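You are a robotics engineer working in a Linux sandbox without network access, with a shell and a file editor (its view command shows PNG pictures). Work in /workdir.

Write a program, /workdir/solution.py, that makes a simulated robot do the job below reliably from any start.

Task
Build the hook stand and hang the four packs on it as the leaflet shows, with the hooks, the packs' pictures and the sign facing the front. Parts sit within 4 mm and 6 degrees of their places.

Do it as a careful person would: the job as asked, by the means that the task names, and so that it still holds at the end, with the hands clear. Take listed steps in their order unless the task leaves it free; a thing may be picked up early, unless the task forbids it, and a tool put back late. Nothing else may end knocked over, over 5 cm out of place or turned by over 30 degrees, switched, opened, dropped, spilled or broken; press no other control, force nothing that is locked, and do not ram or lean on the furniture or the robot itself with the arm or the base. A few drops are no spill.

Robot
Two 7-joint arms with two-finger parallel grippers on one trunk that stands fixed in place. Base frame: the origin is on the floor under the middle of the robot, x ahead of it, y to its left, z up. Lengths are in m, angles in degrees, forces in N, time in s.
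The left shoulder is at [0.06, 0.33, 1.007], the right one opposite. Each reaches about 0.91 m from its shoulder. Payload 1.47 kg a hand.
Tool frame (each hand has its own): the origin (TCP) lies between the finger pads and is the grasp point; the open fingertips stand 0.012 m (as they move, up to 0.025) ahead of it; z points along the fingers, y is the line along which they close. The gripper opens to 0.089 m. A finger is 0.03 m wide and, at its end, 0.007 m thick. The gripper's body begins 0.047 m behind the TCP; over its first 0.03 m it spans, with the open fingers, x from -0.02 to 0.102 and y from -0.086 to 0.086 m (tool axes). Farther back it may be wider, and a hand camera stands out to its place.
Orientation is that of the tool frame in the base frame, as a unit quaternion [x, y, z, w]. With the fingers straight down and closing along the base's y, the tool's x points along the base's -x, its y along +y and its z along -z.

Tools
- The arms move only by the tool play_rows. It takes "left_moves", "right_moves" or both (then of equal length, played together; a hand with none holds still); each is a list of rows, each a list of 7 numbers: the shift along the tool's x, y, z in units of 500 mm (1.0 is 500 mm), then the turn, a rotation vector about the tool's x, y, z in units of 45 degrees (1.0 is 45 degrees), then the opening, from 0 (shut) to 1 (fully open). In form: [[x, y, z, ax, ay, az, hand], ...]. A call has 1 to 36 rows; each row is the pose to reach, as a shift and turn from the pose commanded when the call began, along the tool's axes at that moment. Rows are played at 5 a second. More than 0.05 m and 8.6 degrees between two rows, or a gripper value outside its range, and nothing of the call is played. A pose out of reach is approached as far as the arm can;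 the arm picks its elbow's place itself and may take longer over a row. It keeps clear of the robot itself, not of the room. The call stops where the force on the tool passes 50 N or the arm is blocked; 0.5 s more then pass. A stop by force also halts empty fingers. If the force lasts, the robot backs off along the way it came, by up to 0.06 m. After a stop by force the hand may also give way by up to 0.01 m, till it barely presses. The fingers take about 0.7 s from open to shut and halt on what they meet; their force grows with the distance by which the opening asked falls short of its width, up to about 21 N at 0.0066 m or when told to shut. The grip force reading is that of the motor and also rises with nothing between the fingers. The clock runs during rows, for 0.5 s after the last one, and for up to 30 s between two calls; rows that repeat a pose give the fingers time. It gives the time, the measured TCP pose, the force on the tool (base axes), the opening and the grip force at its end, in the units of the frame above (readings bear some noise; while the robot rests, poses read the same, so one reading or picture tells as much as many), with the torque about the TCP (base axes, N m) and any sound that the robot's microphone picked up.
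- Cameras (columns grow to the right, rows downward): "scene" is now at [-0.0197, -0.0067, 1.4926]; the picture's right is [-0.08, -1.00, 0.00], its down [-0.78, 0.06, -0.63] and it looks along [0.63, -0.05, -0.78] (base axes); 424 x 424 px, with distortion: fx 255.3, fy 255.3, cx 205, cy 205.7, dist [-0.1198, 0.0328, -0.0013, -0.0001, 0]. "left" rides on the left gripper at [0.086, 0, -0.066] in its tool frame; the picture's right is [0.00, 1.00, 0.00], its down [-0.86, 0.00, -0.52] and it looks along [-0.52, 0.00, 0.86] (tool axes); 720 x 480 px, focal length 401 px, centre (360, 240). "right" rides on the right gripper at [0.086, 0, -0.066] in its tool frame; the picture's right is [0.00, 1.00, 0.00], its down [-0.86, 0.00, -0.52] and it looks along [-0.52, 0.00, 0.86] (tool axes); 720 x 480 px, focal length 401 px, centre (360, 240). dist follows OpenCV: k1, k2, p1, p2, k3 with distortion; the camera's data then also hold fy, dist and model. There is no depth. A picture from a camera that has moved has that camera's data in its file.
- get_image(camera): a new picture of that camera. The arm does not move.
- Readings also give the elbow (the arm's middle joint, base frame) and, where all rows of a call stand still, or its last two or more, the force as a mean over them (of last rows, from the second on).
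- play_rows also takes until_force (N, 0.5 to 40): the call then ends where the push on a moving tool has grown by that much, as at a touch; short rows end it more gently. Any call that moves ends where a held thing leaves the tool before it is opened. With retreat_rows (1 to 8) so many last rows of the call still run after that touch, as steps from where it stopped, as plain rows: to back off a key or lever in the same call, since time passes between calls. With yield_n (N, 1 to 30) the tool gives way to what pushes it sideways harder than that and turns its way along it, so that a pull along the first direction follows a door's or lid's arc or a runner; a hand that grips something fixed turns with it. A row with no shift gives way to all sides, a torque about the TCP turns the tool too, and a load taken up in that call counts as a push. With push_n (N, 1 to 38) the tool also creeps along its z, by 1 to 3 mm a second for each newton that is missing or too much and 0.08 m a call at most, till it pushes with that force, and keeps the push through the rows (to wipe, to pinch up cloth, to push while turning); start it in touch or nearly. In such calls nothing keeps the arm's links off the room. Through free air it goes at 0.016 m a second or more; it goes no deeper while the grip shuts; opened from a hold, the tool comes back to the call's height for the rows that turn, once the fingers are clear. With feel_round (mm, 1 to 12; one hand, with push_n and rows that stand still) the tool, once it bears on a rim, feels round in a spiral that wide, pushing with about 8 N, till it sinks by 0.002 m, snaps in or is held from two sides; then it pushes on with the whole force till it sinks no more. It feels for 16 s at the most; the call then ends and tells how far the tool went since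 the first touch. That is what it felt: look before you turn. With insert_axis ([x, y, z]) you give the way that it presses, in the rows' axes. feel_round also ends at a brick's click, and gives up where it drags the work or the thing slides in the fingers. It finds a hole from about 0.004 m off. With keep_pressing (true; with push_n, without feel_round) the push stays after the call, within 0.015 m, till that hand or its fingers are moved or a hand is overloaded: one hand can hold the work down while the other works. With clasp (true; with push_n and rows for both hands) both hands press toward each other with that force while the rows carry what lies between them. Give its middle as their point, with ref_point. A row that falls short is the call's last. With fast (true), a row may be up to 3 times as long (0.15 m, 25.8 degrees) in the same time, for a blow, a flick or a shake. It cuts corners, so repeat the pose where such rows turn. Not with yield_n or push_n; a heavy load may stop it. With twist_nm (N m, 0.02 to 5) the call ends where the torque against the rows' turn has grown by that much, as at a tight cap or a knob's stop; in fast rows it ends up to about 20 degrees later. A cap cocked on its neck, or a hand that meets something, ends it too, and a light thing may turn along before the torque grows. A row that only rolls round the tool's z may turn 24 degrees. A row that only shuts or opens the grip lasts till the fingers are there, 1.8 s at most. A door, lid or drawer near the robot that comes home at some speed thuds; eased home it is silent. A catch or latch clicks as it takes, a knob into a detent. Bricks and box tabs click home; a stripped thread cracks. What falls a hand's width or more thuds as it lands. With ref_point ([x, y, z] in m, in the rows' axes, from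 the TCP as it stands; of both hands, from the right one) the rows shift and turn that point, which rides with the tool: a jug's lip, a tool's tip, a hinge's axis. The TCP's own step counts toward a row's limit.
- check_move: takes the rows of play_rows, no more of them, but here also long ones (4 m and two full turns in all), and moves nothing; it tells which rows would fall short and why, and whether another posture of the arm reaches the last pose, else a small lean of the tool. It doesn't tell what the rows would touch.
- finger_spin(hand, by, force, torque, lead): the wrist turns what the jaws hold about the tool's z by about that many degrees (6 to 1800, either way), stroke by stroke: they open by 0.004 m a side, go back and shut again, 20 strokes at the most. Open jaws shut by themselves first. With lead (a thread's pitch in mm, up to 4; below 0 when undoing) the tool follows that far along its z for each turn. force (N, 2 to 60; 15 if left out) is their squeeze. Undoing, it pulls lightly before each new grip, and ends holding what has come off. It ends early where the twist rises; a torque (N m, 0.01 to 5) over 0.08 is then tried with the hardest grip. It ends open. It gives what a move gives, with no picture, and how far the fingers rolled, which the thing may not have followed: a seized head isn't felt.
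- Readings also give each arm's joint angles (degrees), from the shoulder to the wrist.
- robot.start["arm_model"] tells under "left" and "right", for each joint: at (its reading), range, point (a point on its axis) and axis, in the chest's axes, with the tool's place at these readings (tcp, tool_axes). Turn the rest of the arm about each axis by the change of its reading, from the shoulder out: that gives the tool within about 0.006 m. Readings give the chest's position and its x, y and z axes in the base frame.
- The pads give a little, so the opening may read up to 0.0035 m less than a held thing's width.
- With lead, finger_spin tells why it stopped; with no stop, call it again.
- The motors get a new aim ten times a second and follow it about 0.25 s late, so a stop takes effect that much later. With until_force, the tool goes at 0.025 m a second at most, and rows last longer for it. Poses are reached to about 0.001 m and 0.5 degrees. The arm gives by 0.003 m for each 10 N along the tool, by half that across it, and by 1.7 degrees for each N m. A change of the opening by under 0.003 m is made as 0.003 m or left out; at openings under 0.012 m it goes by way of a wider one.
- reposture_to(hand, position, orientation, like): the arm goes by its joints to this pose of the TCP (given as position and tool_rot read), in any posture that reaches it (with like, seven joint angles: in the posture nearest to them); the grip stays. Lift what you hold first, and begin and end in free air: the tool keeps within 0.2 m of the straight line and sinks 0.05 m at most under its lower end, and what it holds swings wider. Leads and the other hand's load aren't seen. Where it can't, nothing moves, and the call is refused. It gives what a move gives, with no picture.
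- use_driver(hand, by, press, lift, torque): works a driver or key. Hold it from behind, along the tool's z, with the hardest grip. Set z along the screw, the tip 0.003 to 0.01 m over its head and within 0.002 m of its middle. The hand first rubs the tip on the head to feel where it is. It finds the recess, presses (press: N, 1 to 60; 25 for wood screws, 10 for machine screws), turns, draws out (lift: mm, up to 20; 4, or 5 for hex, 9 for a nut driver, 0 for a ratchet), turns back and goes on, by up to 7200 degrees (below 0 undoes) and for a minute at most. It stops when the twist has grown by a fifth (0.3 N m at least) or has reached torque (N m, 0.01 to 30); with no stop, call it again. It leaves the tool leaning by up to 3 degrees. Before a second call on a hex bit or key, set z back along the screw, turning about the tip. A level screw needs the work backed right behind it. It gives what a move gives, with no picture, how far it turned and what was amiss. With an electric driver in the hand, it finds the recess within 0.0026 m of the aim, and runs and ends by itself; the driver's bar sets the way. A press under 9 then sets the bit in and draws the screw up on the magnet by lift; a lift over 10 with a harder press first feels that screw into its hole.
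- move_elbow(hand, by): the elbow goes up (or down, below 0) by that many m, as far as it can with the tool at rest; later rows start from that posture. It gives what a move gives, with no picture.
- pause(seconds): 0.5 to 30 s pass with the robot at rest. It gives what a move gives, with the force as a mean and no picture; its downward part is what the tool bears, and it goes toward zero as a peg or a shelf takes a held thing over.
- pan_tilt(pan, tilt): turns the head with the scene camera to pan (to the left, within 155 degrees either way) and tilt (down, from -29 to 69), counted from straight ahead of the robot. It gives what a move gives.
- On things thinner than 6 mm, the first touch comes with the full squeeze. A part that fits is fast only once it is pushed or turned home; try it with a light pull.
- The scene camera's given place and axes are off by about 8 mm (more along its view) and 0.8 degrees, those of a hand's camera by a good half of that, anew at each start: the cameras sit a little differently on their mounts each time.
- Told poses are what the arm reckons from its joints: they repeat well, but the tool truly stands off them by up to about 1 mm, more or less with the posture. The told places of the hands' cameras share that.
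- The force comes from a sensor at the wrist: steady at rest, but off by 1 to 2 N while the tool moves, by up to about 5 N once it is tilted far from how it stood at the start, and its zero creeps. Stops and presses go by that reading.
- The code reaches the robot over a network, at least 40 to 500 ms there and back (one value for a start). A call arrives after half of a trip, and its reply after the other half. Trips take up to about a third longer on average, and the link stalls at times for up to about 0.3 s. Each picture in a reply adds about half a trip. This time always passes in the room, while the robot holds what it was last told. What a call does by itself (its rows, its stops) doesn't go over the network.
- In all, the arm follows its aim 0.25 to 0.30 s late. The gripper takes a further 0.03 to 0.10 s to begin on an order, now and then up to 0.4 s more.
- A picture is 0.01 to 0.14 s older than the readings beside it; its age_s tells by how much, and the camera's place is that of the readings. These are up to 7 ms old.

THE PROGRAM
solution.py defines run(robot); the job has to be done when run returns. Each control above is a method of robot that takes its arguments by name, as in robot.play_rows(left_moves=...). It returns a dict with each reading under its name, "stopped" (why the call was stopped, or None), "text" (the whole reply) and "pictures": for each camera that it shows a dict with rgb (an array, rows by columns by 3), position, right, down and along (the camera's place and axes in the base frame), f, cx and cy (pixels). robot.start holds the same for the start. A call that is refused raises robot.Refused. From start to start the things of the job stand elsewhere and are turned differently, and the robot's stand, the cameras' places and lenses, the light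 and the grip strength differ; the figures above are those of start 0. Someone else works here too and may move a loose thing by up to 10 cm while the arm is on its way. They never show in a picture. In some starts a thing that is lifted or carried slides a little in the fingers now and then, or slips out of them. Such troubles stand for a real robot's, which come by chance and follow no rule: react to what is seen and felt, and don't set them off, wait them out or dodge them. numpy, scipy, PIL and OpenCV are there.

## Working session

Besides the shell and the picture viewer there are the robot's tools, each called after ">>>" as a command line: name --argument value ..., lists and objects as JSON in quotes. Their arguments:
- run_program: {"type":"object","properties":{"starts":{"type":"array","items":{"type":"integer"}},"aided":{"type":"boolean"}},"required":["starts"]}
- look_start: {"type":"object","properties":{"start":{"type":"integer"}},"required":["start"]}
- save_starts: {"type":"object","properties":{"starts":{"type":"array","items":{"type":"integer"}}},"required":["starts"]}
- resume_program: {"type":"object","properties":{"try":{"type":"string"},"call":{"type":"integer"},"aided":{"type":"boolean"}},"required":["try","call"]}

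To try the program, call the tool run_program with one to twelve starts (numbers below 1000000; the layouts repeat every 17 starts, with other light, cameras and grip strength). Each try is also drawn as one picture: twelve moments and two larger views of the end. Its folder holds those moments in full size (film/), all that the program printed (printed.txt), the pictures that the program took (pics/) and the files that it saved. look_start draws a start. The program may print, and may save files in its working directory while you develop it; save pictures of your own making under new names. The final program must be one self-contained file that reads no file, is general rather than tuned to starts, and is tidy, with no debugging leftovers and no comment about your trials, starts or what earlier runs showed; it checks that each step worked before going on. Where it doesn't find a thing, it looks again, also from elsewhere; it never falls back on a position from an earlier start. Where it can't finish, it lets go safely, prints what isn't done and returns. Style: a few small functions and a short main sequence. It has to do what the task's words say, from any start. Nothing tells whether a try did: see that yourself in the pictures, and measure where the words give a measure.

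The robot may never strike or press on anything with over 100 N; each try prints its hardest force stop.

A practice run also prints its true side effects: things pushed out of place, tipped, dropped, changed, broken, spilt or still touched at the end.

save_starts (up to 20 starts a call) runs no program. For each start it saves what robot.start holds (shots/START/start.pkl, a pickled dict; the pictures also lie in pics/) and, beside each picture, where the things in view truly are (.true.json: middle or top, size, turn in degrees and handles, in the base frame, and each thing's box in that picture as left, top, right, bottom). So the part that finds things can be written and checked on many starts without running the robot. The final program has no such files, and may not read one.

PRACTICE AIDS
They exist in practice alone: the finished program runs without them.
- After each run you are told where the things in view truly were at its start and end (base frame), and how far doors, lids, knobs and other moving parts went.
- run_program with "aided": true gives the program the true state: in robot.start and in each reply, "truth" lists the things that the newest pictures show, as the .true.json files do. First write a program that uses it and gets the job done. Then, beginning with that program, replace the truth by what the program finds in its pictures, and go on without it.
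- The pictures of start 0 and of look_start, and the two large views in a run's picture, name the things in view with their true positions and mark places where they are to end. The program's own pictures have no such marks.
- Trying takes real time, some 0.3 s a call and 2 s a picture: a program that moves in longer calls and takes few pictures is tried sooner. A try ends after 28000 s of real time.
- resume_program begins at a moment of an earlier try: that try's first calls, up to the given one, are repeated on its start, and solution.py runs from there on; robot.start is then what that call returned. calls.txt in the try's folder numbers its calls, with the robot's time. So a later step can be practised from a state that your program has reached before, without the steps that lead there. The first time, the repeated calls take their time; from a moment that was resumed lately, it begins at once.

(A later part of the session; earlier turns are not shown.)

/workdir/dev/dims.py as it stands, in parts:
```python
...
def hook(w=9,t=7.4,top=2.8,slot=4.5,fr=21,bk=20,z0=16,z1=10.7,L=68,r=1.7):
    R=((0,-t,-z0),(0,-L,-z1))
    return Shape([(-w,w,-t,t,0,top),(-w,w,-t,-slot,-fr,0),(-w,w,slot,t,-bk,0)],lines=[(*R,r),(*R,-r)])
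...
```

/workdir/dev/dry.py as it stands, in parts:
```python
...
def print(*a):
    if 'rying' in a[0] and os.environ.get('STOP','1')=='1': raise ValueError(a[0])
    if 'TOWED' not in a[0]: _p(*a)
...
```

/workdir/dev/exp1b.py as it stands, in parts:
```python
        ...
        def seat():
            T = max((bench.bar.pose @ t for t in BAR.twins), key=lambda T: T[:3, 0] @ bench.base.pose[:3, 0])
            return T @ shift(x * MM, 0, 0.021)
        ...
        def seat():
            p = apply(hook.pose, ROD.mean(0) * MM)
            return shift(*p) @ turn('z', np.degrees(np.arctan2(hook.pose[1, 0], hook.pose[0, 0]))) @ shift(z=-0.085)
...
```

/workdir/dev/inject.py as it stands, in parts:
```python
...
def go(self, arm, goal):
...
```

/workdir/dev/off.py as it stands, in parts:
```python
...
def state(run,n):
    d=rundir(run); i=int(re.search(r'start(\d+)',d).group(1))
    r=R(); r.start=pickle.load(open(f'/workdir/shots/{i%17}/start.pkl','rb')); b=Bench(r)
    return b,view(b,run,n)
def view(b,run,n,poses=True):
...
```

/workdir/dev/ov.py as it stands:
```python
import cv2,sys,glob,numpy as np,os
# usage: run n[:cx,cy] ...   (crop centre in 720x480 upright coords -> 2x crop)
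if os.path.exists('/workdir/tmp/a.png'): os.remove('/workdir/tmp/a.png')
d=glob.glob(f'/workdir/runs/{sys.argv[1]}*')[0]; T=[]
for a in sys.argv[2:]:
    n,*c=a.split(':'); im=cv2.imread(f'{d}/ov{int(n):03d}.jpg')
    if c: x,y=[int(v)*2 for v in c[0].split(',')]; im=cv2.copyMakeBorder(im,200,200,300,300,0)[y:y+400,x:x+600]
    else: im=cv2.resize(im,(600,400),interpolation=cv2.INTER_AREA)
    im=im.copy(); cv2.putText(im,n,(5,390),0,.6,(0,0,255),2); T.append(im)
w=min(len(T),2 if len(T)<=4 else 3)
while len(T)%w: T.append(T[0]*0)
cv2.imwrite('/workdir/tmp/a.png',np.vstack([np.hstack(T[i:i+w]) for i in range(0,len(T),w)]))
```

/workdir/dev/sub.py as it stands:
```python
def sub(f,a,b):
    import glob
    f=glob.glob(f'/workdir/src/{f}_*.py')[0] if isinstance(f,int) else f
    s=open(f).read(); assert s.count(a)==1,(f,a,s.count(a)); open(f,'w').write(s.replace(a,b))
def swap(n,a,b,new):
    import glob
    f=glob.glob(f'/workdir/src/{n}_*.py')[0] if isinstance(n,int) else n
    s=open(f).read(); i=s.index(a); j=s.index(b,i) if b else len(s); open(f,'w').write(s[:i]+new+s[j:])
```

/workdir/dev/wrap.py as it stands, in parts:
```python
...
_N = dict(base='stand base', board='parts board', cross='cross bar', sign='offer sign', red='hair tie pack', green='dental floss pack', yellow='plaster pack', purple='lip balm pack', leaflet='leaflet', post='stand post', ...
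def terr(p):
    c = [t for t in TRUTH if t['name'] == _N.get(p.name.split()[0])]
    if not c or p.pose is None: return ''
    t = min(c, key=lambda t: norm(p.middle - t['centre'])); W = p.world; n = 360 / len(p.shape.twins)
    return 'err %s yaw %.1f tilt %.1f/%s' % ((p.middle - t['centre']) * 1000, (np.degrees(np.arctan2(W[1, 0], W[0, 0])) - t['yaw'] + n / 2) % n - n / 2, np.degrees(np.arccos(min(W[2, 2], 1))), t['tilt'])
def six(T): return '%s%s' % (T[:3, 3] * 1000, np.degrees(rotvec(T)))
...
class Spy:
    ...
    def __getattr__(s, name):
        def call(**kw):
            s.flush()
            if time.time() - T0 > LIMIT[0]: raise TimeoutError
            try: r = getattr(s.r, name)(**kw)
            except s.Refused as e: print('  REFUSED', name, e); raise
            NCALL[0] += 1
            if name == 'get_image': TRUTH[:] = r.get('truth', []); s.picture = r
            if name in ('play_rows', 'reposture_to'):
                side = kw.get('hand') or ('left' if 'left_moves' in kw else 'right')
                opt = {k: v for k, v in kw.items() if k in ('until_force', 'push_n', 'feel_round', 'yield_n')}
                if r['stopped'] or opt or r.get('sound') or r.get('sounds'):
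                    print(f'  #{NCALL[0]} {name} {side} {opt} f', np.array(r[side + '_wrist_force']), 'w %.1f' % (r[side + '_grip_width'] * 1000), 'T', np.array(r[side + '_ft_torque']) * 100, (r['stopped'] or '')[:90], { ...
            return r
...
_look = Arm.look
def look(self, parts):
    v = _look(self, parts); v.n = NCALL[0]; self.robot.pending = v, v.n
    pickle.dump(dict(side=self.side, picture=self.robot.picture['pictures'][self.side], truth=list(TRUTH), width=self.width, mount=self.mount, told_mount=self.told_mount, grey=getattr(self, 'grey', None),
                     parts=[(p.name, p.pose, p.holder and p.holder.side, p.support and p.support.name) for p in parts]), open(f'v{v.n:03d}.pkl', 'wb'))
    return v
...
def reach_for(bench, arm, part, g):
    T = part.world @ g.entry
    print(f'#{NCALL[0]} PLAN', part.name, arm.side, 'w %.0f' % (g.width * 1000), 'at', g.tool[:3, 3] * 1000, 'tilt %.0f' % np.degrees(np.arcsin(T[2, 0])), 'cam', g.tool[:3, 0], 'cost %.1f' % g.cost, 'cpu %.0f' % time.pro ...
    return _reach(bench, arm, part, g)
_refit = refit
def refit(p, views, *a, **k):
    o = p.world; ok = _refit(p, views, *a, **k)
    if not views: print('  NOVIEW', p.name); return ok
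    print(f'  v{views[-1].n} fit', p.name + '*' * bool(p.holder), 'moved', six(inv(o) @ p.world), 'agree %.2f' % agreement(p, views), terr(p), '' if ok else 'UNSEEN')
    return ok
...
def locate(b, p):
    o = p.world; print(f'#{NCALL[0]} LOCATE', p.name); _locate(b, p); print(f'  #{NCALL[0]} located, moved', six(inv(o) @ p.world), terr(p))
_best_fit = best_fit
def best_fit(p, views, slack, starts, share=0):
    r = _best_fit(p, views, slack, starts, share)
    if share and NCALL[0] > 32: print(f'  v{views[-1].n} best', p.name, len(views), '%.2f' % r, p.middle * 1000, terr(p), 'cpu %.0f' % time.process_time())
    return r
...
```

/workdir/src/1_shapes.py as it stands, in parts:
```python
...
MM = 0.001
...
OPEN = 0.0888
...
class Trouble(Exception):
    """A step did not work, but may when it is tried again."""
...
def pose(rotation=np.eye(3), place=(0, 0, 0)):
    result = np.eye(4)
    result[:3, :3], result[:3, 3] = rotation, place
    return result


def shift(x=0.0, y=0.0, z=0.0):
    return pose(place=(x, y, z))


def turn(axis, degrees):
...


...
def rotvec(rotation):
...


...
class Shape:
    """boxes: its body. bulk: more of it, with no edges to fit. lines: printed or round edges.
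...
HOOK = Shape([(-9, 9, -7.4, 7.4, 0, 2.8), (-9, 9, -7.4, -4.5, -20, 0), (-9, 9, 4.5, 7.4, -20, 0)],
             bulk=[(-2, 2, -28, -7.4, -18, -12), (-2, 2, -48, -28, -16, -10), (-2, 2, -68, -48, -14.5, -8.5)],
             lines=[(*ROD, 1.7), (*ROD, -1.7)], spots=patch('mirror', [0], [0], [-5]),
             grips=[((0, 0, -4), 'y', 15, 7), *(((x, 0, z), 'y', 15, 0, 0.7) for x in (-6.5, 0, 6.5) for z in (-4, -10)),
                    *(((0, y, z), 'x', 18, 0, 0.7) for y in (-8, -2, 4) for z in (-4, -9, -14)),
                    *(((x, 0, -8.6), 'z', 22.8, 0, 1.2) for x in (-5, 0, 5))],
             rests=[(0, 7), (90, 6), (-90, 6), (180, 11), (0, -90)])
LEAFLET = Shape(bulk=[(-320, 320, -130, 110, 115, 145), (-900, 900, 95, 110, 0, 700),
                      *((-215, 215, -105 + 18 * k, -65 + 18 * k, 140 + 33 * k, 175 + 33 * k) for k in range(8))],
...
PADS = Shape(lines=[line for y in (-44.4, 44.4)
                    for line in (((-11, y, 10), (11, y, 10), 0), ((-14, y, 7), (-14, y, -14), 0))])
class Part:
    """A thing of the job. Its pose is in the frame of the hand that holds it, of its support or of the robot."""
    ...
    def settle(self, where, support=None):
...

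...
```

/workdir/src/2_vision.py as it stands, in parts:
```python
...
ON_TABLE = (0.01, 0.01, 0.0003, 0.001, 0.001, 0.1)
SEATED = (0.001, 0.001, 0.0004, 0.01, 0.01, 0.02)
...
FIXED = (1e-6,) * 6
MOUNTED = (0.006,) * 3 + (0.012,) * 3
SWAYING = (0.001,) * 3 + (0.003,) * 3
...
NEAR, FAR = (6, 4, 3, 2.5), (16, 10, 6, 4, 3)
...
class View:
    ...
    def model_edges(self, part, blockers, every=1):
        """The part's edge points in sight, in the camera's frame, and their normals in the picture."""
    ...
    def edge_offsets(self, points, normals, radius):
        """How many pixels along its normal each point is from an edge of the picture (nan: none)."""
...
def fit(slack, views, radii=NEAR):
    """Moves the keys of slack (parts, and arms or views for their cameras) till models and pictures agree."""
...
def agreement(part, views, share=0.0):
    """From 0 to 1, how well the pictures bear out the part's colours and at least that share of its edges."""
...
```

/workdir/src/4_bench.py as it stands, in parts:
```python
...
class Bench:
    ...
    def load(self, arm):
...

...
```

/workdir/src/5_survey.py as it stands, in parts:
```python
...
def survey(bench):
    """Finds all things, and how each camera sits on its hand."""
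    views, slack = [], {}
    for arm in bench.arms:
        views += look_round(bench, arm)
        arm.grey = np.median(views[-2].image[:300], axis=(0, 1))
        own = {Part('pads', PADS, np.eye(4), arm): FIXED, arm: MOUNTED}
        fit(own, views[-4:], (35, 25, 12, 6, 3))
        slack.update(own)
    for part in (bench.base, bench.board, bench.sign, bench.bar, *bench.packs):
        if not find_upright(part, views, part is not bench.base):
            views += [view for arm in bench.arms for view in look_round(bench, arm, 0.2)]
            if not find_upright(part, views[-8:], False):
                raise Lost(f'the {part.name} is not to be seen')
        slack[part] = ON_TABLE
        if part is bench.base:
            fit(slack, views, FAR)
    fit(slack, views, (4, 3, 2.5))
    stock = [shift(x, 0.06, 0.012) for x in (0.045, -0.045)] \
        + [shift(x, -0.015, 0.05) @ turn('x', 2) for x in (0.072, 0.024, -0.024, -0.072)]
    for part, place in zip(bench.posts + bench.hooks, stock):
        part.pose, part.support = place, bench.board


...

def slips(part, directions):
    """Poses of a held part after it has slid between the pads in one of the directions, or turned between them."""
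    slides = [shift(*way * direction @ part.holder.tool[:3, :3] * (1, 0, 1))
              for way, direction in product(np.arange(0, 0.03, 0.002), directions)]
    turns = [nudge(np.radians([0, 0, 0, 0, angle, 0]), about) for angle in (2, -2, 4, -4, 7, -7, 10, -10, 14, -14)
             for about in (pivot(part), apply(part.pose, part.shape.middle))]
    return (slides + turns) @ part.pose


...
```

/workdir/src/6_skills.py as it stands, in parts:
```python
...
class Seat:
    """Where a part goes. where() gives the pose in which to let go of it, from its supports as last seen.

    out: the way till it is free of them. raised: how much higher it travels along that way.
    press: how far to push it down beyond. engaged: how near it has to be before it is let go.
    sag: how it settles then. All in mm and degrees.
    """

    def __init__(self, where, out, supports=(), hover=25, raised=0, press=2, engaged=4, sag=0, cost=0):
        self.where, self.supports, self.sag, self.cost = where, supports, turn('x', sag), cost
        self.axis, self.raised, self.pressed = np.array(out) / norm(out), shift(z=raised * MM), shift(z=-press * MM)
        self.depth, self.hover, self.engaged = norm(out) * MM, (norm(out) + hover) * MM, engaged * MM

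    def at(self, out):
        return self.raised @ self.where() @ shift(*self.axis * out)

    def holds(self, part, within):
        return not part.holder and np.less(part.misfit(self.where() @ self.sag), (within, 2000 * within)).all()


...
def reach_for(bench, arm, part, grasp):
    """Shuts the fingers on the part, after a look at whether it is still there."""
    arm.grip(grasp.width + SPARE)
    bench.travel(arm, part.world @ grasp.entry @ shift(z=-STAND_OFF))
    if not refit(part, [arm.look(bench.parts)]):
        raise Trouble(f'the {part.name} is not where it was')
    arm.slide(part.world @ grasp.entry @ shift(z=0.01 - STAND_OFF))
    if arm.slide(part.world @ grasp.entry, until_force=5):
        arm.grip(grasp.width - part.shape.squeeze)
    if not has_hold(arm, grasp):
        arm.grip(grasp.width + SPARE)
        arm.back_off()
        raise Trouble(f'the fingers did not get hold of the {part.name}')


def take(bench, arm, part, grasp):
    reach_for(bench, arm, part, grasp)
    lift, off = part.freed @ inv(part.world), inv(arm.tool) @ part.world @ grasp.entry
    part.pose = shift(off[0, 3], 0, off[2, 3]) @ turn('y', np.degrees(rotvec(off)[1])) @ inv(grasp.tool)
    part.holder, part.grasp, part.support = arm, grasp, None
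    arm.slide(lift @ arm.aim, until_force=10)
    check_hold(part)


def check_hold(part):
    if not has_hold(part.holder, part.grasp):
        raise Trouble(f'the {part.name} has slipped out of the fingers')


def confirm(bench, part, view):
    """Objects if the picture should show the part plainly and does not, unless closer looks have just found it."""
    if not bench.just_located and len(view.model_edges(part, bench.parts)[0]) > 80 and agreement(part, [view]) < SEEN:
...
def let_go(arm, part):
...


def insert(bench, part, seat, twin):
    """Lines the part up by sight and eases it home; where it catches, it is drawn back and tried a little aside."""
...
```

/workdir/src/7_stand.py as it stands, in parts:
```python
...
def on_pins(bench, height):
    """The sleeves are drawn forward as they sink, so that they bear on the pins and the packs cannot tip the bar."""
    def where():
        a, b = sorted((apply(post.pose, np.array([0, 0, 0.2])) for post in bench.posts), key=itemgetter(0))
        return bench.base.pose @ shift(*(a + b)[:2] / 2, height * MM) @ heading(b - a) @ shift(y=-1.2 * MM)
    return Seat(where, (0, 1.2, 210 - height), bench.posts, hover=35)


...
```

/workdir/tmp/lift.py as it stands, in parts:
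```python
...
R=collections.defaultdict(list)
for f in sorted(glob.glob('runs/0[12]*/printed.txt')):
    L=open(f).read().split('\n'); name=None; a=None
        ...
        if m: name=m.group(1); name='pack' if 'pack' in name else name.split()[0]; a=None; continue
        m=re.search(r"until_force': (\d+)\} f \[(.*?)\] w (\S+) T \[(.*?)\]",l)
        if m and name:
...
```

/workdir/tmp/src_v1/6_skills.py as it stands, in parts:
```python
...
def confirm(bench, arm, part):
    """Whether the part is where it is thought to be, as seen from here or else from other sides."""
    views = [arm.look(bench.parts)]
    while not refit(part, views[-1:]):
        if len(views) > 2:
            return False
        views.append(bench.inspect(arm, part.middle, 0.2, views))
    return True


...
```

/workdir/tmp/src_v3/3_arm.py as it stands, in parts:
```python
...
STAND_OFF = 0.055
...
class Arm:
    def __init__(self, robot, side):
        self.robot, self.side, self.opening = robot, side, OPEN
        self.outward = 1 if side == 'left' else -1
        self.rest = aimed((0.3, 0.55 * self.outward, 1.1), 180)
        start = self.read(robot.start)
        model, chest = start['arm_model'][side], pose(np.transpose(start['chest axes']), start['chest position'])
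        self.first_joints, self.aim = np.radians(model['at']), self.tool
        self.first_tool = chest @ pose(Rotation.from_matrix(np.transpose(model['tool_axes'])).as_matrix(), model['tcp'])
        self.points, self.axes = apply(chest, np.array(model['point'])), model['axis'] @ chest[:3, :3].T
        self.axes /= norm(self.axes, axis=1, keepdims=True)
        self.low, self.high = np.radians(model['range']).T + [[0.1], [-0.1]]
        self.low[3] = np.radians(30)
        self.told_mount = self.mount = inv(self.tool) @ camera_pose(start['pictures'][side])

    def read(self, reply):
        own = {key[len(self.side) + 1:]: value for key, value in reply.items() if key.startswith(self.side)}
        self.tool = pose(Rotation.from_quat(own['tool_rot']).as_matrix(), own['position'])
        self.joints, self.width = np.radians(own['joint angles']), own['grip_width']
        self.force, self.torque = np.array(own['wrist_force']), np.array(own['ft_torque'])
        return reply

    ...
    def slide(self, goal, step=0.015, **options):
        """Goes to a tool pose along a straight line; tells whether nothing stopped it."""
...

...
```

```bash
cd /workdir; cat > tmp/c3.py <<'E'
import sys; sys.path.insert(0,'dev')
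from off import *
import collections
def tvec(p):
    c=[t for t in S.TRUTH if t['name']==S._N.get(p.name.split()[0])]
    if not c: return None
    t=min(c,key=lambda t:norm(p.middle-t['centre'])); return (p.middle-t['centre'])*1000
ALL=collections.defaultdict(list)
for run in sys.argv[1:]:
    d='runs/'+run; run+='/'; ns=sorted(int(f.split('/v')[-1][:-4]) for f in glob.glob(d+'/v*.pkl'))
    log=open(d+'/printed.txt').read()
    picks=[(m.group(2),int(m.group(1))) for m in re.finditer(r'PLAN .*\n(?:.*REFUSED.*\n)*  v(\d+) fit (hook \d|post \d|\w+ pack)',log)]
    for name,sway in (('old',None),('sway',(0.0005,)*3+(0.001,)*3),('sway2',SWAYING)):
        b,_=state(run,ns[8]); views=[view(b,run,n,False) for n in ns[:8]]; slack={}
        for a,vs in zip(b.arms,(views[:4],views[4:])):
            a.mount=a.told_mount; own={Part('pads',PADS,np.eye(4),a):FIXED,a:MOUNTED}; fit(own,vs,(35,25,12,6,3)); slack.update(own)
        for p in (b.base,b.board,b.sign,b.bar,*b.packs): slack[p]=ON_TABLE
        if sway: slack.update({v:sway for v in views})
        fit(slack,views,FAR); fit(slack,views,(4,3,2.5)); s=''
        M={a.side:a.mount for a in b.arms}
        for v in (views[1],views[5]):
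            P,N=v.model_edges(Part('pads',PADS,np.eye(4),v.arm),[]); o=v.edge_offsets(P,N,6)
            s+=' %s %s'%(np.array([np.nanmedian(o[a:c]) for a,c in ((0,11),(11,20),(20,31),(31,41))]), six(inv(v.arm.told_mount)@v.arm.mount))
        if sway: s+=' sw %s'%np.sqrt(np.mean([np.r_[v.mount[:3,3]*1000,np.degrees(rotvec(v.mount))*10]**2 for v in views],0))
        E=[]
        for pn,n in picks:
            v=view(b,run,n); v.arm.mount=M[v.arm.side]; p=[p for p in b.parts if p.name==pn][0]
            e=tvec(p)
            if e is None: continue
            p.pose=inv(p.frame)@shift(z=-e[2]/1000)@p.world
            fit({p:(0.002,0.002,1e-5,.01,.01,.02)},[v],(8,6,4,3,2.5)); E.append(tvec(p)[:2])
        r=np.sqrt(np.mean(np.minimum(np.sum(np.square(E),1),16))); ALL[name].append(r)
        print(run,name,re.sub(' +',' ',s),'rms %.2f'%r)
print({k:np.mean(v) for k,v in ALL.items()})
E
(python3 tmp/c3.py 024_start24 024_start25 024_start26 > tmp/o1 2>&1 &  python3 tmp/c3.py 024_start29 022_start13 020_start10 > tmp/o2 2>&1; wait); cat tmp/o1 tmp/o2
```

```text
024_start24/ old  [ 0.1 0.1 0.9 -5.3] [ 4.3 -1.5 -2.4][ 0.1 -0.2 0.2] [-0.2 2.2 -0.4 -1.5] [-1.2 -7.9 -0.5][-0.4 0.1 0.1] rms 1.37
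024_start24/ sway  [0. 0.1 0.3 0.1] [ 3.3 -0.4 -0.5][ 0.3 -0.1 0.2] [ 1.1 -0.1 -0.8 0.3] [-1. -6.7 0.5][-0.2 0.1 0.1] sw [0.4 0.3 0.2 0.8 0.8 0.5] rms 1.22
024_start24/ sway2  [0.1 0.1 0.2 0.1] [ 3.3 -0.3 -0.5][ 0.3 -0.1 0.2] [ 0.7 0. -0.5 0.3] [-1.1 -6.6 0.3][-0.2 0.1 0.1] sw [0.4 0.2 0.2 1.2 1.1 0.6] rms 1.23
024_start25/ old  [ 0.1 0.9 -2.8 3. ] [-0.5 -4.7 0.9][ 0.1 -0.2 0.2] [ 1.2 -1.5 -0.4 1. ] [ 1.4 0.5 -3.8][-0.2 -0.4 0.2] rms 0.90
024_start25/ sway  [0.1 0.2 0.2 0.7] [ 0. -4.8 0. ][ 0.1 -0.3 0.2] [-0.2 0.1 0.1 0.1] [ 1.3 -0.1 -4.7][-0.3 -0.4 0.1] sw [0.1 0.2 0.2 0.5 0.6 0.2] rms 0.61
024_start25/ sway2  [0.1 0.2 0.2 0.6] [ 0. -4.8 0. ][ 0.1 -0.3 0.2] [-0.2 0. 0.1 0. ] [ 1.3 -0.1 -4.7][-0.3 -0.4 0.1] sw [0.2 0.3 0.2 0.7 0.9 0.3] rms 0.69
024_start26/ old  [0.5 0.4 0.1 0.1] [0.3 0.2 0.9][0.2 0.3 0.6] [-0.1 1.9 -0.1 -0.7] [ 4.7 1.8 -3.2][ 0. -0.4 0.1] rms 0.92
024_start26/ sway  [ 0.2 0.2 -0.1 0.1] [0.1 0.3 1. ][0.2 0.4 0.5] [-0.1 0.1 -0.1 -0.1] [ 4.6 2.6 -2.8][ 0.1 -0.4 -0. ] sw [0.2 0.3 0.2 0.4 0.4 0.3] rms 0.88
024_start26/ sway2  [ 0.1 0.2 -0. 0.1] [0.1 0.3 0.9][0.2 0.4 0.5] [-0.1 0.1 -0.1 -0.1] [ 4.6 2.6 -2.8][ 0.1 -0.4 -0. ] sw [0.2 0.3 0.3 0.6 0.6 0.4] rms 0.88
{'old': np.float64(1.06751688985338), 'sway': np.float64(0.9024205558450902), 'sway2': np.float64(0.9351425294783322)}
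024_start29/ old  [ 0.3 1.1 0.1 -0.1] [ -3.7 -2.4 -14.4][ 0.7 -0.4 0. ] [-0.2 1.7 -0.3 -0.2] [2.7 1.7 1.8][ 0.1 -0.1 0.5] rms 1.01
024_start29/ sway  [0.3 0.3 0.1 0.1] [ -3.8 -2.1 -14.2][ 0.7 -0.4 -0.1] [ 0.1 0.1 -0. 0.1] [2.8 2.3 2.1][ 0.1 -0.1 0.4] sw [0.3 0.2 0.2 0.4 0.4 0.2] rms 0.93
024_start29/ sway2  [0.2 0.3 0.1 0.1] [ -3.8 -2.1 -14.2][ 0.7 -0.4 -0.1] [ 0.1 0.1 -0. 0.1] [2.8 2.3 2.1][ 0.1 -0.1 0.3] sw [0.3 0.3 0.2 0.6 0.7 0.4] rms 0.92
022_start13/ old  [ 0.1 -2.4 -0. 1.1] [-1.1 1. -5.7][ 0.1 0.4 -0.2] [-0.5 -0.3 -0. 0.1] [-3. 2.4 0.4][ 0.4 -0.1 0.1] rms 1.48
022_start13/ sway  [ 0.1 -0.6 -0.2 -0. ] [-1. -0.1 -6. ][-0. 0.3 -0.1] [-0.3 0. 0. 0. ] [-2.9 2.3 0.3][ 0.4 -0.1 0.1] sw [0.3 0.2 0.2 0.4 0.5 0.2] rms 0.90
022_start13/ sway2  [ 0.1 -0.5 -0.1 -0.1] [-0.9 -0.2 -6.1][-0. 0.3 -0. ] [-0.2 0. -0. 0.1] [-2.9 2.3 0.3][ 0.4 -0.1 0.2] sw [0.2 0.3 0.2 0.8 0.9 0.3] rms 0.88
020_start10/ old  [ 0.1 -0.5 0. 0.4] [ 1.8 -5.7 -0.9][ 0.6 -0.4 -0.4] [ 0.1 -2.3 -0.1 1.9] [-1.8 -4.5 3.3][-0.5 0.2 0.2] rms 1.21
020_start10/ sway  [ 0.2 -0.1 0.2 0.1] [ 1.8 -5.9 -1. ][ 0.6 -0.4 -0.3] [-0.2 -0.4 -0. 0.3] [-1.8 -5.7 2.8][-0.7 0.2 0.2] sw [0.2 0.2 0.2 0.5 0.5 0.1] rms 0.77
020_start10/ sway2  [ 0.2 -0. 0.2 0.2] [ 1.8 -5.9 -1. ][ 0.6 -0.4 -0.3] [-0.2 -0.3 -0. 0.2] [-1.8 -5.8 2.7][-0.7 0.2 0.2] sw [0.2 0.3 0.3 0.8 0.8 0.2] rms 0.76
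{'old': np.float64(1.23144537399463), 'sway': np.float64(0.8689360703233483), 'sway2': np.float64(0.855240843281158)}
```

```bash
cd /workdir; cat > tmp/post.py <<'E'
import re,glob,collections,numpy as np
R=collections.defaultdict(list)
for f in sorted(glob.glob('runs/02[24]*/printed.txt')):
    for m in re.finditer(r'misfit .*\n(?:  #.*\n)*  v(\d+) fit (\w+ ?\w*) moved.*agree (\S+)',open(f).read()):
        name=m.group(2); name='pack' if 'pack' in name else name.split()[0]
        R[name].append((float(m.group(3)),f[5:16],m.group(1)))
for k,v in R.items(): print(k,len(v),np.percentile([x[0] for x in v],[0,5,10,25,50,100]).round(2),sorted(v)[:5])
E
python3 tmp/post.py; grep -n 'not where' -B3 runs/024_start25/printed.txt | cut -c1-150;  python3 dev/ov.py 024_start24 125 275 216 222
```

```text
post 46 [0.68 0.72 0.74 0.79 0.86 0.98] [(0.68, '024_start32', '467'), (0.71, '024_start29', '443'), (0.72, '022_start13', '460'), (0.72, '024_start24', '492'), (0.73, '024_start24', '195')]
cross 12 [0.61 0.63 0.65 0.69 0.73 0.89] [(0.61, '024_start26', '140'), (0.65, '024_start24', '234'), (0.68, '024_start32', '261'), (0.69, '024_start29', '226'), (0.72, '022_start18', '176')]
hook 44 [0.64 0.79 0.81 0.86 0.92 0.98] [(0.64, '024_start24', '260'), (0.77, '024_start24', '327'), (0.79, '022_start18', '202'), (0.79, '024_start29', '298'), (0.81, '022_start16', '273')]
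pack 40 [0.61 0.66 0.7  0.72 0.78 0.94] [(0.61, '024_start24', '485'), (0.64, '024_start32', '460'), (0.66, '022_start13', '401'), (0.68, '024_start26', '319'), (0.7, '022_start16', '347')]
sign 10 [0.74 0.75 0.76 0.79 0.86 0.96] [(0.74, '024_start26', '392'), (0.76, '024_start25', '533'), (0.79, '022_start13', '499'), (0.79, '022_start25', '515'), (0.82, '022_start16', '419')]
base 15 [0.41 0.41 0.43 0.46 0.49 0.85] [(0.41, '022_start29', '476'), (0.41, '022_start29', '556'), (0.45, '022_start29', '386'), (0.45, '022_start29', '620'), (0.47, '022_start29', '516')]
7-  v49 fit sign moved [-0.  -0.5 -0. ][-0.   0.  -0.3] agree 0.97 err [-0.3  1.2 -0. ] yaw -0.3 tilt 0.0/0 
8-#49 PLAN cross bar right w 8 at [ 2.9  0.  29.5] tilt -10 cam [ 1.   0.  -0.2] cost 0.0 cpu 64
9-  v55 fit cross bar moved [-0.  0. -0.][ 0. -0.  0.] agree 0.00 err [67.3  3.3  0.5] yaw -3.4 tilt 0.0/0 UNSEEN
10:Trying again: the cross bar is not where it was.
```

View /workdir/tmp/a.png

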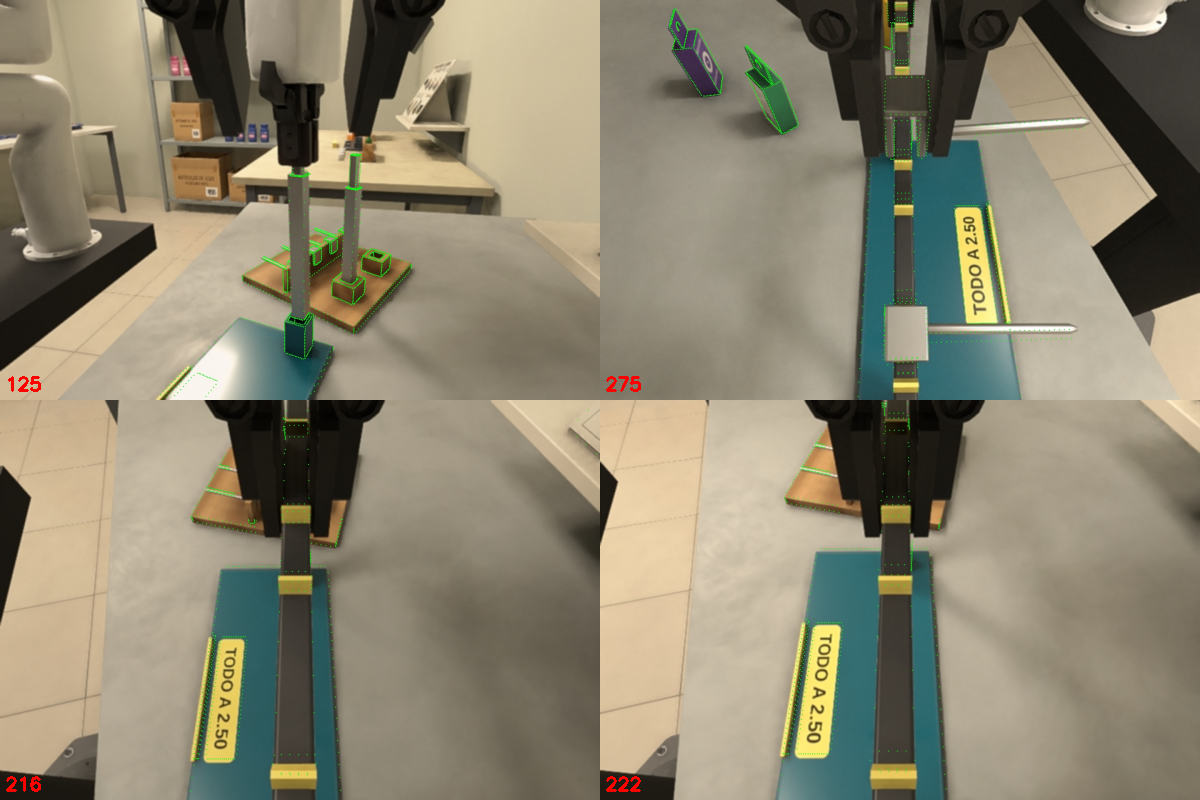

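```bash
cd /workdir; cat > tmp/post2.py <<'E'
import sys; sys.path.insert(0,'dev')
from off import *
import collections
PER=np.array([shift(s*x*MM,0,2.6*MM)@turn('y',-s*(12+x)) for s in (1,-1) for x in (2,4,6,8,10)])
R=collections.defaultdict(list)
for f in sorted(glob.glob('runs/02[24]*/printed.txt')):
    run=f.split('/')[1]+'/'
    for m in re.finditer(r'misfit (\w+ ?\w*) \d.*\n(?:  #.*\n)*  v(\d+) fit (\w+ ?\w*) moved.*agree (\S+)',open(f).read()):
        name=m.group(3)
        if m.group(1).strip()!=name.strip() and name!='sign': continue
        b,v=state(run,int(m.group(2))); p=[p for p in b.parts if p.name==name][0]
        S._refit(p,[v]); a=agreement(p,[v]); r=S._best_fit(p,[v],SEATED,p.pose@PER)
        R['pack' if 'pack' in name else name.split()[0]].append((round(float(r-a),2),round(float(a),2),run,m.group(2)))
        if r>a+.1: print(run,name,terr(p))
for k,v in R.items(): print(k,len(v),np.percentile([x[0] for x in v],[0,50,75,90,100]).round(2),sorted(v)[-4:])
E
python3 tmp/post2.py
```

```text
022_start25/ sign err [-1.6 -1.7  1.7] yaw 0.3 tilt 17.9/4
024_start24/ hook 1 err [-1.2 -1.2  1.5] yaw 0.0 tilt 16.3/14
024_start25/ sign err [ 1.2 -3.9  1.9] yaw 0.4 tilt 15.9/3
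post 30 [-0.8 -0.6 -0.5 -0.4 -0.3] [(-0.42, 0.78, '022_start16/', '134'), (-0.37, 0.86, '024_start26/', '95'), (-0.32, 0.8, '022_start18/', '132'), (-0.26, 0.86, '024_start25/', '189')]
cross 12 [-0.5 -0.3 -0.2 -0.2 -0.2] [(-0.24, 0.69, '024_start29/', '226'), (-0.24, 0.73, '024_start25/', '265'), (-0.19, 0.61, '024_start26/', '140'), (-0.19, 0.65, '024_start24/', '234')]
hook 44 [-0.4 -0.3 -0.2 -0.2  0.3] [(-0.15, 0.9, '022_start18/', '253'), (-0.07, 0.77, '024_start24/', '327'), (0.08, 0.81, '022_start16/', '273'), (0.3, 0.64, '024_start24/', '260')]
pack 40 [-0.7 -0.6 -0.5 -0.4 -0.3] [(-0.43, 0.77, '022_start18/', '378'), (-0.42, 0.71, '022_start16/', '321'), (-0.41, 0.72, '022_start16/', '297'), (-0.31, 0.7, '022_start18/', '352')]
sign 10 [-0.3 -0.   0.1  0.1  0.1] [(0.01, 0.79, '022_start13/', '499'), (0.08, 0.74, '024_start26/', '392'), (0.14, 0.76, '024_start25/', '533'), (0.15, 0.79, '022_start25/', '515')]
```

```bash
cd /workdir; cat > tmp/tilt.py <<'E'
import pickle,glob,numpy as np,sys,re
for run in sys.argv[1:]:
    last=None; log=open(f'runs/{run}/printed.txt').read(); ev=[(int(m.group(1)),m.group(2)) for m in re.finditer(r'#(\d+) PLAN (\w+)',log)]; out=[]
    for f in sorted(glob.glob(f'runs/{run}/v*.pkl')):
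        D=pickle.load(open(f,'rb')); t=[t['tilt'] for t in D['truth'] if 'cross' in t['name'] and abs(t['centre'][2]-.921)<.002]
        if t and t!=last: ev.append((int(f[-7:-4]),'%d°'%t[0])); last=t
    print(run,' '.join(f'{n}:{e}' for n,e in sorted(ev) if e not in('post','base')))
E
python3 tmp/tilt.py 022_start25 024_start25 024_start26 024_start29 024_start32 022_start13 022_start16 022_start18 022_start23; grep -h RESULT runs/*/printed.txt | grep -o 'bar [^ ]* hook [^ ]* hook [^ ]* hook [^ ]* hook [^ ]* pack [-0-9]\{1,2\},' | sed 's/[-0-9,]*\/[-0-9]*\///g' | cut -c1-33 | sort | uniq -c; ls -d runs/*start8
```

```text
022_start25 32:sign 49:cross 68:yellow 214:cross 239:0° 245:hook 270:hook 296:hook 322:hook 346:yellow 368:3° 372:0° 372:red 394:3° 398:green 421:4° 425:purple 443:purple 483:sign 509:0° 515:4°
024_start25 32:sign 49:cross 71:cross 88:yellow 234:cross 259:0° 265:hook 290:hook 316:hook 342:hook 366:yellow 391:red 413:2° 417:green 442:purple 460:purple 487:3° 500:sign 527:1° 533:3°
024_start26 108:cross 134:0° 140:hook 167:hook 191:hook 216:hook 242:red 266:green 294:1° 294:purple 319:yellow 346:2° 359:sign 386:1° 392:2°
024_start29 32:sign 49:cross 195:cross 220:0° 226:hook 250:hook 274:hook 298:hook 324:green 348:2° 352:1° 352:yellow 378:2° 378:red 410:purple 449:sign 473:1° 479:2°
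024_start32 32:sign 47:cross 228:cross 255:0° 261:hook 288:hook 314:hook 340:hook 366:red 389:yellow 413:green 433:2° 437:purple 473:sign 501:1° 507:2°
022_start13 32:sign 48:cross 216:cross 242:0° 248:1° 248:hook 273:0° 273:hook 298:hook 323:hook 349:red 375:green 401:yellow 427:2° 427:purple 466:sign 493:1° 495:0° 499:2°
022_start16 32:cross 140:cross 166:0° 172:hook 199:hook 224:hook 248:hook 273:yellow 293:1° 297:green 317:2° 321:purple 347:red 386:sign 413:1°
022_start18 32:cross 145:cross 170:0° 176:hook 202:hook 227:hook 253:hook 277:red 297:2° 301:1° 301:purple 327:2° 327:yellow 352:green 392:sign 418:0° 424:1°
022_start23 32:sign 48:cross 161:cross 185:0° 191:hook 216:hook 242:hook 267:hook 292:yellow 312:2° 316:1° 316:red 335:2° 339:green 363:purple 399:sign 424:1° 430:2°
      1 bar 0 hook 1 hook 1 hook 1 hook 1
      2 bar 0 hook 3 hook 3 hook 3 hook 3
      1 bar 1 hook 14 hook 4 hook 4 hook 
      2 bar 1 hook 4 hook 4 hook 4 hook 4
     10 bar 2 hook 4 hook 4 hook 4 hook 4
      4 bar 2 hook 5 hook 5 hook 5 hook 5
      1 bar 3 hook 5 hook 5 hook 5 hook 5
      1 bar 3 hook 6 hook 6 hook 6 hook 6
      1 bar 4 hook 6 hook 6 hook 6 hook 6
runs/007_start8
```

```bash
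cd /workdir; grep RESULT runs/02[12]*/printed.txt | cut -c6-260 | sed 's/printed.txt:RESULT//'; ls runs | tr '\n' ' ' | cut -c1-1500; ls; ls start0 looks 2>/dev/null
```

```text
021_start0/ OK post 0,-1,0/0/1 post 0,-1,0/0/1 bar 0,-2,0/0/2 hook -1,-1,-1/0/4 hook -1,-1,-1/0/4 hook 0,-1,-1/0/4 hook -1,-2,-1/0/4 pack -1,-3,-2/0/1 pack 0,-1,-2/0/1 pack 0,-2,-2/0/1 pack -1,0,-2/0/1 sign 1,-2,0/0/2
021_start13/ BAD post 1,0,0/0/1 post 0,0,0/0/1 bar 1,-2,0/0/2 hook 2,-1,-1/0/5 hook 0,-1,-1/0/5 hook 0,-2,-1/0/5 hook 1,-2,-1/0/5 pack 0,-1,-2/0/3 pack 2,2,-2/-1/1 pack 0,0,-2/0/0 pack 1,-7,-2/0/0 sign 402,2,-190/56/0
021_start16/ BAD post 1,0,0/0/0 post 0,0,0/0/0 bar 0,1,0/0/0 hook 2,0,0/0/2 hook -64,0,0/0/2 hook -130,0,0/0/2 hook -196,0,0/0/2 pack 503,-215,-88/110/0 pack 309,-176,-88/-13/0 pack 142,-223,-88/-82/0 pack 244,-105,-88/-41/0 sign 4,-232,
021_start19/ OK post 0,-1,0/0/0 post 0,-1,0/0/1 bar 0,-2,0/0/2 hook 0,-2,-1/0/4 hook -1,-2,-1/0/4 hook -1,-2,-1/0/4 hook 1,-2,-1/0/4 pack 0,1,-2/0/1 pack 0,-1,-2/0/1 pack -1,-1,-2/0/1 pack 1,-1,-2/0/1 sign 0,-3,0/0/2
022_start13/ OK post 0,0,0/0/0 post 0,0,0/0/0 bar 0,-1,0/0/2 hook 0,-1,-1/0/4 hook 0,0,-1/0/4 hook 0,-1,-1/0/4 hook -1,-1,-1/0/4 pack 1,1,-2/0/1 pack 0,0,-2/0/1 pack 1,0,-2/0/1 pack 0,1,-2/0/1 sign 0,-1,0/0/2
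022_start16/ OK post 0,0,0/0/1 post 0,0,0/0/0 bar 0,-1,0/1/1 hook 0,-1,-1/1/4 hook 0,-1,-1/1/4 hook 0,-1,-1/1/4 hook 0,0,-1/1/4 pack 1,2,-2/0/1 pack 1,0,-2/1/1 pack 1,0,-2/0/1 pack 1,0,-2/0/1 sign 0,-2,0/1/1
022_start18/ OK post -1,0,0/0/0 post 0,0,0/0/0 bar 0,-1,0/0/1 hook 0,-1,-1/0/4 hook 0,-1,-1/0/4 hook -1,0,-1/0/4 hook -1,-1,-1/0/4 pack -1,-1,-2/1/1 pack 0,0,-2/0/1 pack -1,1,-2/0/1 pack -2,0,-2/0/1 sign 0,-1,0/0/1
022_start23/ OK post 1,-1,0/0/1 post 0,-1,0/0/1 bar 1,-2,0/0/2 hook 0,-2,-1/0/4 hook 0,-1,-1/0/4 hook 0,-1,-1/0/4 hook 0,-2,-1/0/4 pack 0,0,-2/0/1 pack 0,-2,-2/0/1 pack 0,-1,-2/1/1 pack 0,0,-2/0/1 sign 1,-2,0/0/2
022_start25/ BAD post 0,-1,0/0/0 post 0,-1,0/0/0 bar 0,-1,0/0/4 hook -1,-1,-2/0/6 hook -2,-1,-2/0/6 hook 0,-1,-2/0/6 hook -1,-2,-2/0/6 pack -1,1,-2/0/1 pack 0,1,-2/0/1 pack 0,1,-2/0/1 pack -1,1,-2/0/1 sign -1,-2,0/0/4
022_start29/ BAD post 0,0,0/0/0 post 0,0,0/0/0 bar 0,0,0/0/0 hook 47,-154,-140/112/2 hook -19,-154,-140/112/2 hook -85,-154,-140/112/2 hook -151,-154,-140/112/2 pack 251,356,-88/72/0 pack 106,255,-88/92/0 pack -33,395,-88/56/0 pack -234,
002_start1 003_start0 004_start0 005_start0 006_start11 007_start0 007_start1 007_start2 007_start3 007_start4 007_start5 007_start6 007_start7 007_start8 008_start9 009_start9 010_start9 011_start9 012_start9 013_start9 014_start1 014_start9 015_start1 016_start10 016_start11 016_start12 016_start13 016_start14 016_start15 016_start16 016_start19 016_start21 016_start22 017_start22 018_start22 019_start22 020_start0 020_start10 020_start13 020_start3 021_start0 021_start13 021_start16 021_start19 022_start13 022_start16 022_start18 022_start23 022_start25 022_start29 023_start26 023_start28 024_start22 024_start24 024_start25 024_start26 024_start29 024_start32 
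dev
pics
runs
shots
solution.py
src
start0
tmp
start0:
pics
```

```bash
cd /workdir; awk '/#460 PLAN/,/#500 PLAN/' runs/024_start25/printed.txt | sed 's/play_rows //; s/until_force/uf/; s/  */ /g' | cut -c1-150;  for r in 24 25 26 29 32; do grep -B4 'misfit .* pack' runs/024_start$r/printed.txt | grep "until_force': 5" | grep -o 'f \[.*\] w' | sed 's/  */ /g' | tr '\n' ' '; echo; done
```

```text
#460 PLAN purple pack left w 40 at [-0. -0. 81.9] tilt 0 cam [-0. -1. -0.] cost 0.0 cpu 266
 v467 fit purple pack moved [ 0.7 -0.9 -0.1][0. 0. 0.] agree 0.93 err [-0.1 0.4 0.5] yaw 0.0 tilt 0.0/0 
 #469 left {'uf': 5} f [ 0.9 -0.1 0.2] w 54.0 T [ 1. 14. -1.] 
 #471 left {'uf': 10} f [ 1. -0.2 -0.1] w 39.5 T [ 3. 16. -1.] 
 v476 fit base moved [-0.4 0.4 -0. ][-0. -0. 0.2] agree 0.63 err [-0.3 0.7 0.6] yaw 0.2 tilt 0.1/0 
 v476 fit hook 4 moved [ 0. 0. -0.][-0. -0. -0.] agree 0.00 err [-0.4 2.1 0.4] yaw 0.5 tilt 2.5/4 UNSEEN
 v476 track purple pack moved [ 0.2 0.5 -0. ][ 0.2 -0. -0. ] agree 0.94 err [ 0.2 0.2 -0.1] yaw 0.0 tilt 0.1/0 
 #477 left {'uf': 8} f [ 0.9 -0.1 -0.2] w 39.5 T [ 1. 13. -2.] 
 v479 fit base moved [-0. 0.1 -0. ][0. 0. 0.] agree 0.66 err [-0.4 0.7 0.5] yaw 0.3 tilt 0.1/0 
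 v479 fit hook 4 moved [ 0. -0. 0.][ 0. -0. -0.] agree 0.00 err [-0.6 2.1 0.3] yaw 0.5 tilt 2.5/4 UNSEEN
 v479 track purple pack moved [ 0.1 0.2 -0.1][ 0.1 0.1 -0. ] agree 0.97 err [ 0.3 0.4 -0.4] yaw -0.0 tilt 0.0/0 
 #480 left {'uf': 8} f [ 0.9 -0.1 -0.2] w 39.5 T [ 1. 14. -2.] 
 #481 left {'uf': 5} f [ 0.9 -0.2 -0.1] w 39.5 T [ 3. 14. -2.] 
 v483 fit base moved [-0. 0.1 -0.1][ 0. 0. -0.] agree 0.70 err [-0.5 0.7 0.4] yaw 0.2 tilt 0.1/0 
 v483 fit hook 4 moved [-0.1 0.1 -0. ][ 0. -0. -0.3] agree 0.90 err [-0.7 1.8 0.2] yaw 0.2 tilt 2.6/4 
 v483 track purple pack moved [-0. 0.1 -0.1][ 0. 0.1 -0. ] agree 0.88 err [-0.7 0.3 -0.4] yaw -0.0 tilt 0.1/0 
 misfit purple pack 2.0 0.3deg [-0. 0.1 2. ]
 v487 fit purple pack moved [ 0.2 -0. 0.3][ 0.2 -0. -0.3] agree 0.84 err [-0.4 0.3 -0.1] yaw -0.1 tilt 0.2/0 
 misfit purple pack 3.2 0.4deg [ 0.2 -0. -3.2]
 misfit purple pack 0.4 0.4deg [ 0.2 -0. 0.3]
 v494 fit post 1 moved [ 0.9 -0. 0.2][-0.6 -0.2 -0.2] agree 0.91 err [ 0.2 -0.7 0.2] yaw -0.5 tilt 0.5/0 
 v500 fit post 2 moved [ 0. -0. -0.5][-0.3 -0. 0.4] agree 0.80 err [ 0. -0.8 -0.2] yaw -0.5 tilt 0.5/0 
#500 PLAN sign left w 4 at [ 1.1 0. 48.5] tilt 10 cam [-1. 0. 0.2] cost 0.0 cpu 270
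f [-0.1 -0.1 -0.5] w f [ 0. 0.1 -0.6] w f [-0.3 -0.2 1.1] w 
f [ 0. -0.3 -0.3] w f [ 0.9 -0.2 -0.1] w 
f [ 0.4 0.4 -0.2] w 
f [-0.5 1. -0.6] w f [ 0.2 0.1 -0.4] w f [-0.6 0.8 -1. ] w f [ 0. -0.1 0. ] w 
f [-0.4 -0.2 0.3] w f [-0.3 -0.5 0.2] w f [-0.5 -0.8 -0.3] w 
```

```bash
cd /workdir; cp -r src tmp/src_v4; cat dev/sub.py; cat > tmp/e.py <<'E'
import sys; sys.path.insert(0,'dev')
from sub import *
sub(5,"""        slack.update(own)
    for part in""","""        slack.update(own)
    slack.update(dict.fromkeys(views, SWAYING))
    for part in""")
sub(5,"""    fit(slack, views, (4, 3, 2.5))""","""    fit({**slack, **dict.fromkeys(views, SWAYING)}, views)""")
sub(5,"@ turn('x', 2) for x","@ SAG for x")
sub(1,"""LEAFLET = Shape(""","""# How a hook leans within its play on a rail, and how it is cocked if one end lands on a rib.
SAG = turn('x', 2.5)
PERCHES = [shift(x * MM, 0, 2.6 * MM) @ turn('y', -x - 12 * np.sign(x)) for x in range(-10, 11, 2) if x]
LEAFLET = Shape(""")
sub(6,"""    press: how far to push it down beyond. engaged: how near it has to be before it is let go.
    sag: how it settles then. All in mm and degrees.
""","""    press: how far to push it down beyond. engaged: how near it has to be before it is let go. All these in mm.
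    sag: how it settles then.
""")
sub(6,"sag=0, cost=0","sag=np.eye(4), cost=0")
sub(6,"where, supports, turn('x', sag), cost","where, supports, sag, cost")
sub(7,"sag=2.7","sag=SAG")
sub(7,"shift(y=-1.2 * MM)","shift(y=-0.8 * MM)")
sub(7,"(0, 1.2, 210 - height)","(0, 0.8, 210 - height)")
sub(7,"so that they bear on the pins and the packs cannot tip the bar","which leaves the packs' weight less play to tip them")
sub(6,"""        raise Trouble(f'the {part.name} is not where it was')
    arm.slide(part.world @ grasp.entry @ shift(z=0.01 - STAND_OFF))""","""        raise Trouble(f'the {part.name} is not where it was')
    if part.shape is HOOK and part.support:
        part.pose = part.pose @ inv(SAG)  # Gripped as it leans, it would bind on its rail.
    arm.slide(part.world @ grasp.entry @ shift(z=0.01 - STAND_OFF))""")
swap(6,"def take(","def check_hold",'''def take(bench, arm, part, grasp):
    reach_for(bench, arm, part, grasp)
    before, support, gripped = part.world, part.support, arm.aim
    lift, off = part.freed @ inv(before), inv(arm.tool) @ before @ grasp.entry
    part.pose = shift(off[0, 3], 0, off[2, 3]) @ turn('y', np.degrees(rotvec(off)[1])) @ inv(grasp.tool)
    part.holder, part.grasp, part.support = arm, grasp, None
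    arm.slide(lift @ gripped, until_force=10)
    check_hold(part)
    if support is bench.board and arm.weigh() > 1.7:
        arm.slide(gripped, until_force=6)
        let_go(arm, part)
        part.settle(before, support)
        raise Trouble(f'the board came up with the {part.name}')


''')
sub(3,"""        self.force, self.torque = np.array(own['wrist_force']), np.array(own['ft_torque'])
""","")
sub(3,"self.robot, self.side, self.opening = robot, side, OPEN","self.robot, self.side, self.opening, self.weight = robot, side, OPEN, 0.0")
sub(3,"""    def look(self, parts):
        self.read(self.robot.pause(seconds=0.5))
""",'''    def weigh(self):
        """Comes to rest; gives how much more the hand bears than at the last rest (N)."""
        before, self.weight = self.weight, -self.read(self.robot.pause(seconds=0.5))[f'{self.side}_wrist_force'][2]
        return self.weight - before

    def look(self, parts):
        self.weigh()
''')
sub(6,"""    if not refit(part, [arm.look(bench.parts)]):
        locate(bench, part)
""","""    views = [arm.look(bench.parts)]
    if not refit(part, views) or (part.shape is HOOK and seat.supports and is_perched(part, views)):
        locate(bench, part)
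""")
sub(5,"def slips(",'''def is_perched(hook, views):
    """Whether the pictures rather show the hook cocked on a rib; if so, that becomes its pose."""
    seated, score = hook.pose, agreement(hook, views)
    if best_fit(hook, views, SEATED, seated @ PERCHES) > score + 0.1:
        return True
    hook.pose = seated
    return False


def slips(''')
E
python3 tmp/e.py; grep -n 'force\b\|torque' src/*.py | grep -v until_force; sed -n '/def misfit/,$p' src/1_shapes.py; cat dev/inject.py; cat dev/dry.sh dev/dryfall.sh
```

```text
def sub(f,a,b):
    import glob
    f=glob.glob(f'/workdir/src/{f}_*.py')[0] if isinstance(f,int) else f
    s=open(f).read(); assert s.count(a)==1,(f,a,s.count(a)); open(f,'w').write(s.replace(a,b))
def swap(n,a,b,new):
    import glob
    f=glob.glob(f'/workdir/src/{n}_*.py')[0] if isinstance(n,int) else n
    s=open(f).read(); i=s.index(a); j=s.index(b,i) if b else len(s); open(f,'w').write(s[:i]+new+s[j:])
src/3_arm.py:144:        before, self.weight = self.weight, -self.read(self.robot.pause(seconds=0.5))[f'{self.side}_wrist_force'][2]
    def misfit(self, where):
        """How far its middle is from where it would be at that pose (m), and how far it is turned (degrees)."""
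        return (norm(self.middle - apply(where, self.shape.middle)),
                min(apart(self.world, where @ twin)[1] for twin in self.shape.twins))


# ======== drop injection
DROPPED = set(); RNG = np.random.default_rng(int(time.time())); KINDS = open('/workdir/tmp/inject.txt').read().split()
def go(self, arm, goal):
    joints = arm.solve(goal)
    if joints is None: raise Trouble(f'the {arm.side} arm does not reach')
    if arm.is_at(goal): return
    way = self.route(arm, joints)
    for p in self.load(arm):
        if p.name not in DROPPED and any(k.replace('_', ' ') in p.name for k in KINDS):
            DROPPED.add(p.name); Q = [arm.joints] + way; L = np.cumsum([0] + [abs(b - a) @ LEVERS for a, b in zip(Q, Q[1:])]); u = RNG.random(); s = u * L[-1]
            for q, l in zip(way, L[1:]):
                if l < s: arm.swing(q)
            arm.swing(np.array([np.interp(s, L, c) for c in np.array(Q).T]))
            o = arm.opening; arm.grip(arm.width + .005); arm.robot.pause(seconds=1); arm.grip(o)
            print('DROP', p.name, '%.2f' % u, p.middle * 1000)
            raise Trouble('injected drop')
    for q in way: arm.swing(q)
Bench.go = go
_place = place
def place(b, p, seat):
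    if any(s in FAILED for s in seat.supports): return
    try: _place(b, p, seat); print('PLACED', p.name)
    except Trouble as t:
        print('FAILED', p.name, t); FAILED.append(p)
        if p.holder or p.shape in (POST, BAR): raise
FAILED = []; LIMIT[0] = 3000
cd /workdir; rm -f tmp/a.png tmp/dd*; echo "$@" | tr ' ' '\n' | OMP_NUM_THREADS=1 xargs -P2 -I{} sh -c 'python3 dev/dry.py {} > tmp/dd{} 2>&1'
for i in "$@"; do cat tmp/dd$i; done
python3 -c "
import cv2,sys,numpy as np
T=[cv2.imread(f'tmp/dry{i}.png') for i in sys.argv[1:]]; w=2 if len(T)<5 else 3
while len(T)%w: T.append(T[0]*0)
cv2.imwrite('tmp/a.png',np.vstack([np.hstack(T[i:i+w]) for i in range(0,len(T),w)]))" "$@"
cd /workdir; K=$1; N=$2; shift 2; echo "$@" | tr ' ' '\n' | OMP_NUM_THREADS=1 xargs -P2 -I{} sh -c "python3 dev/dryfall.py {} $K $N > tmp/df{} 2>&1"
for i in "$@"; do cat tmp/df$i; done | sort -s -k2,4
```

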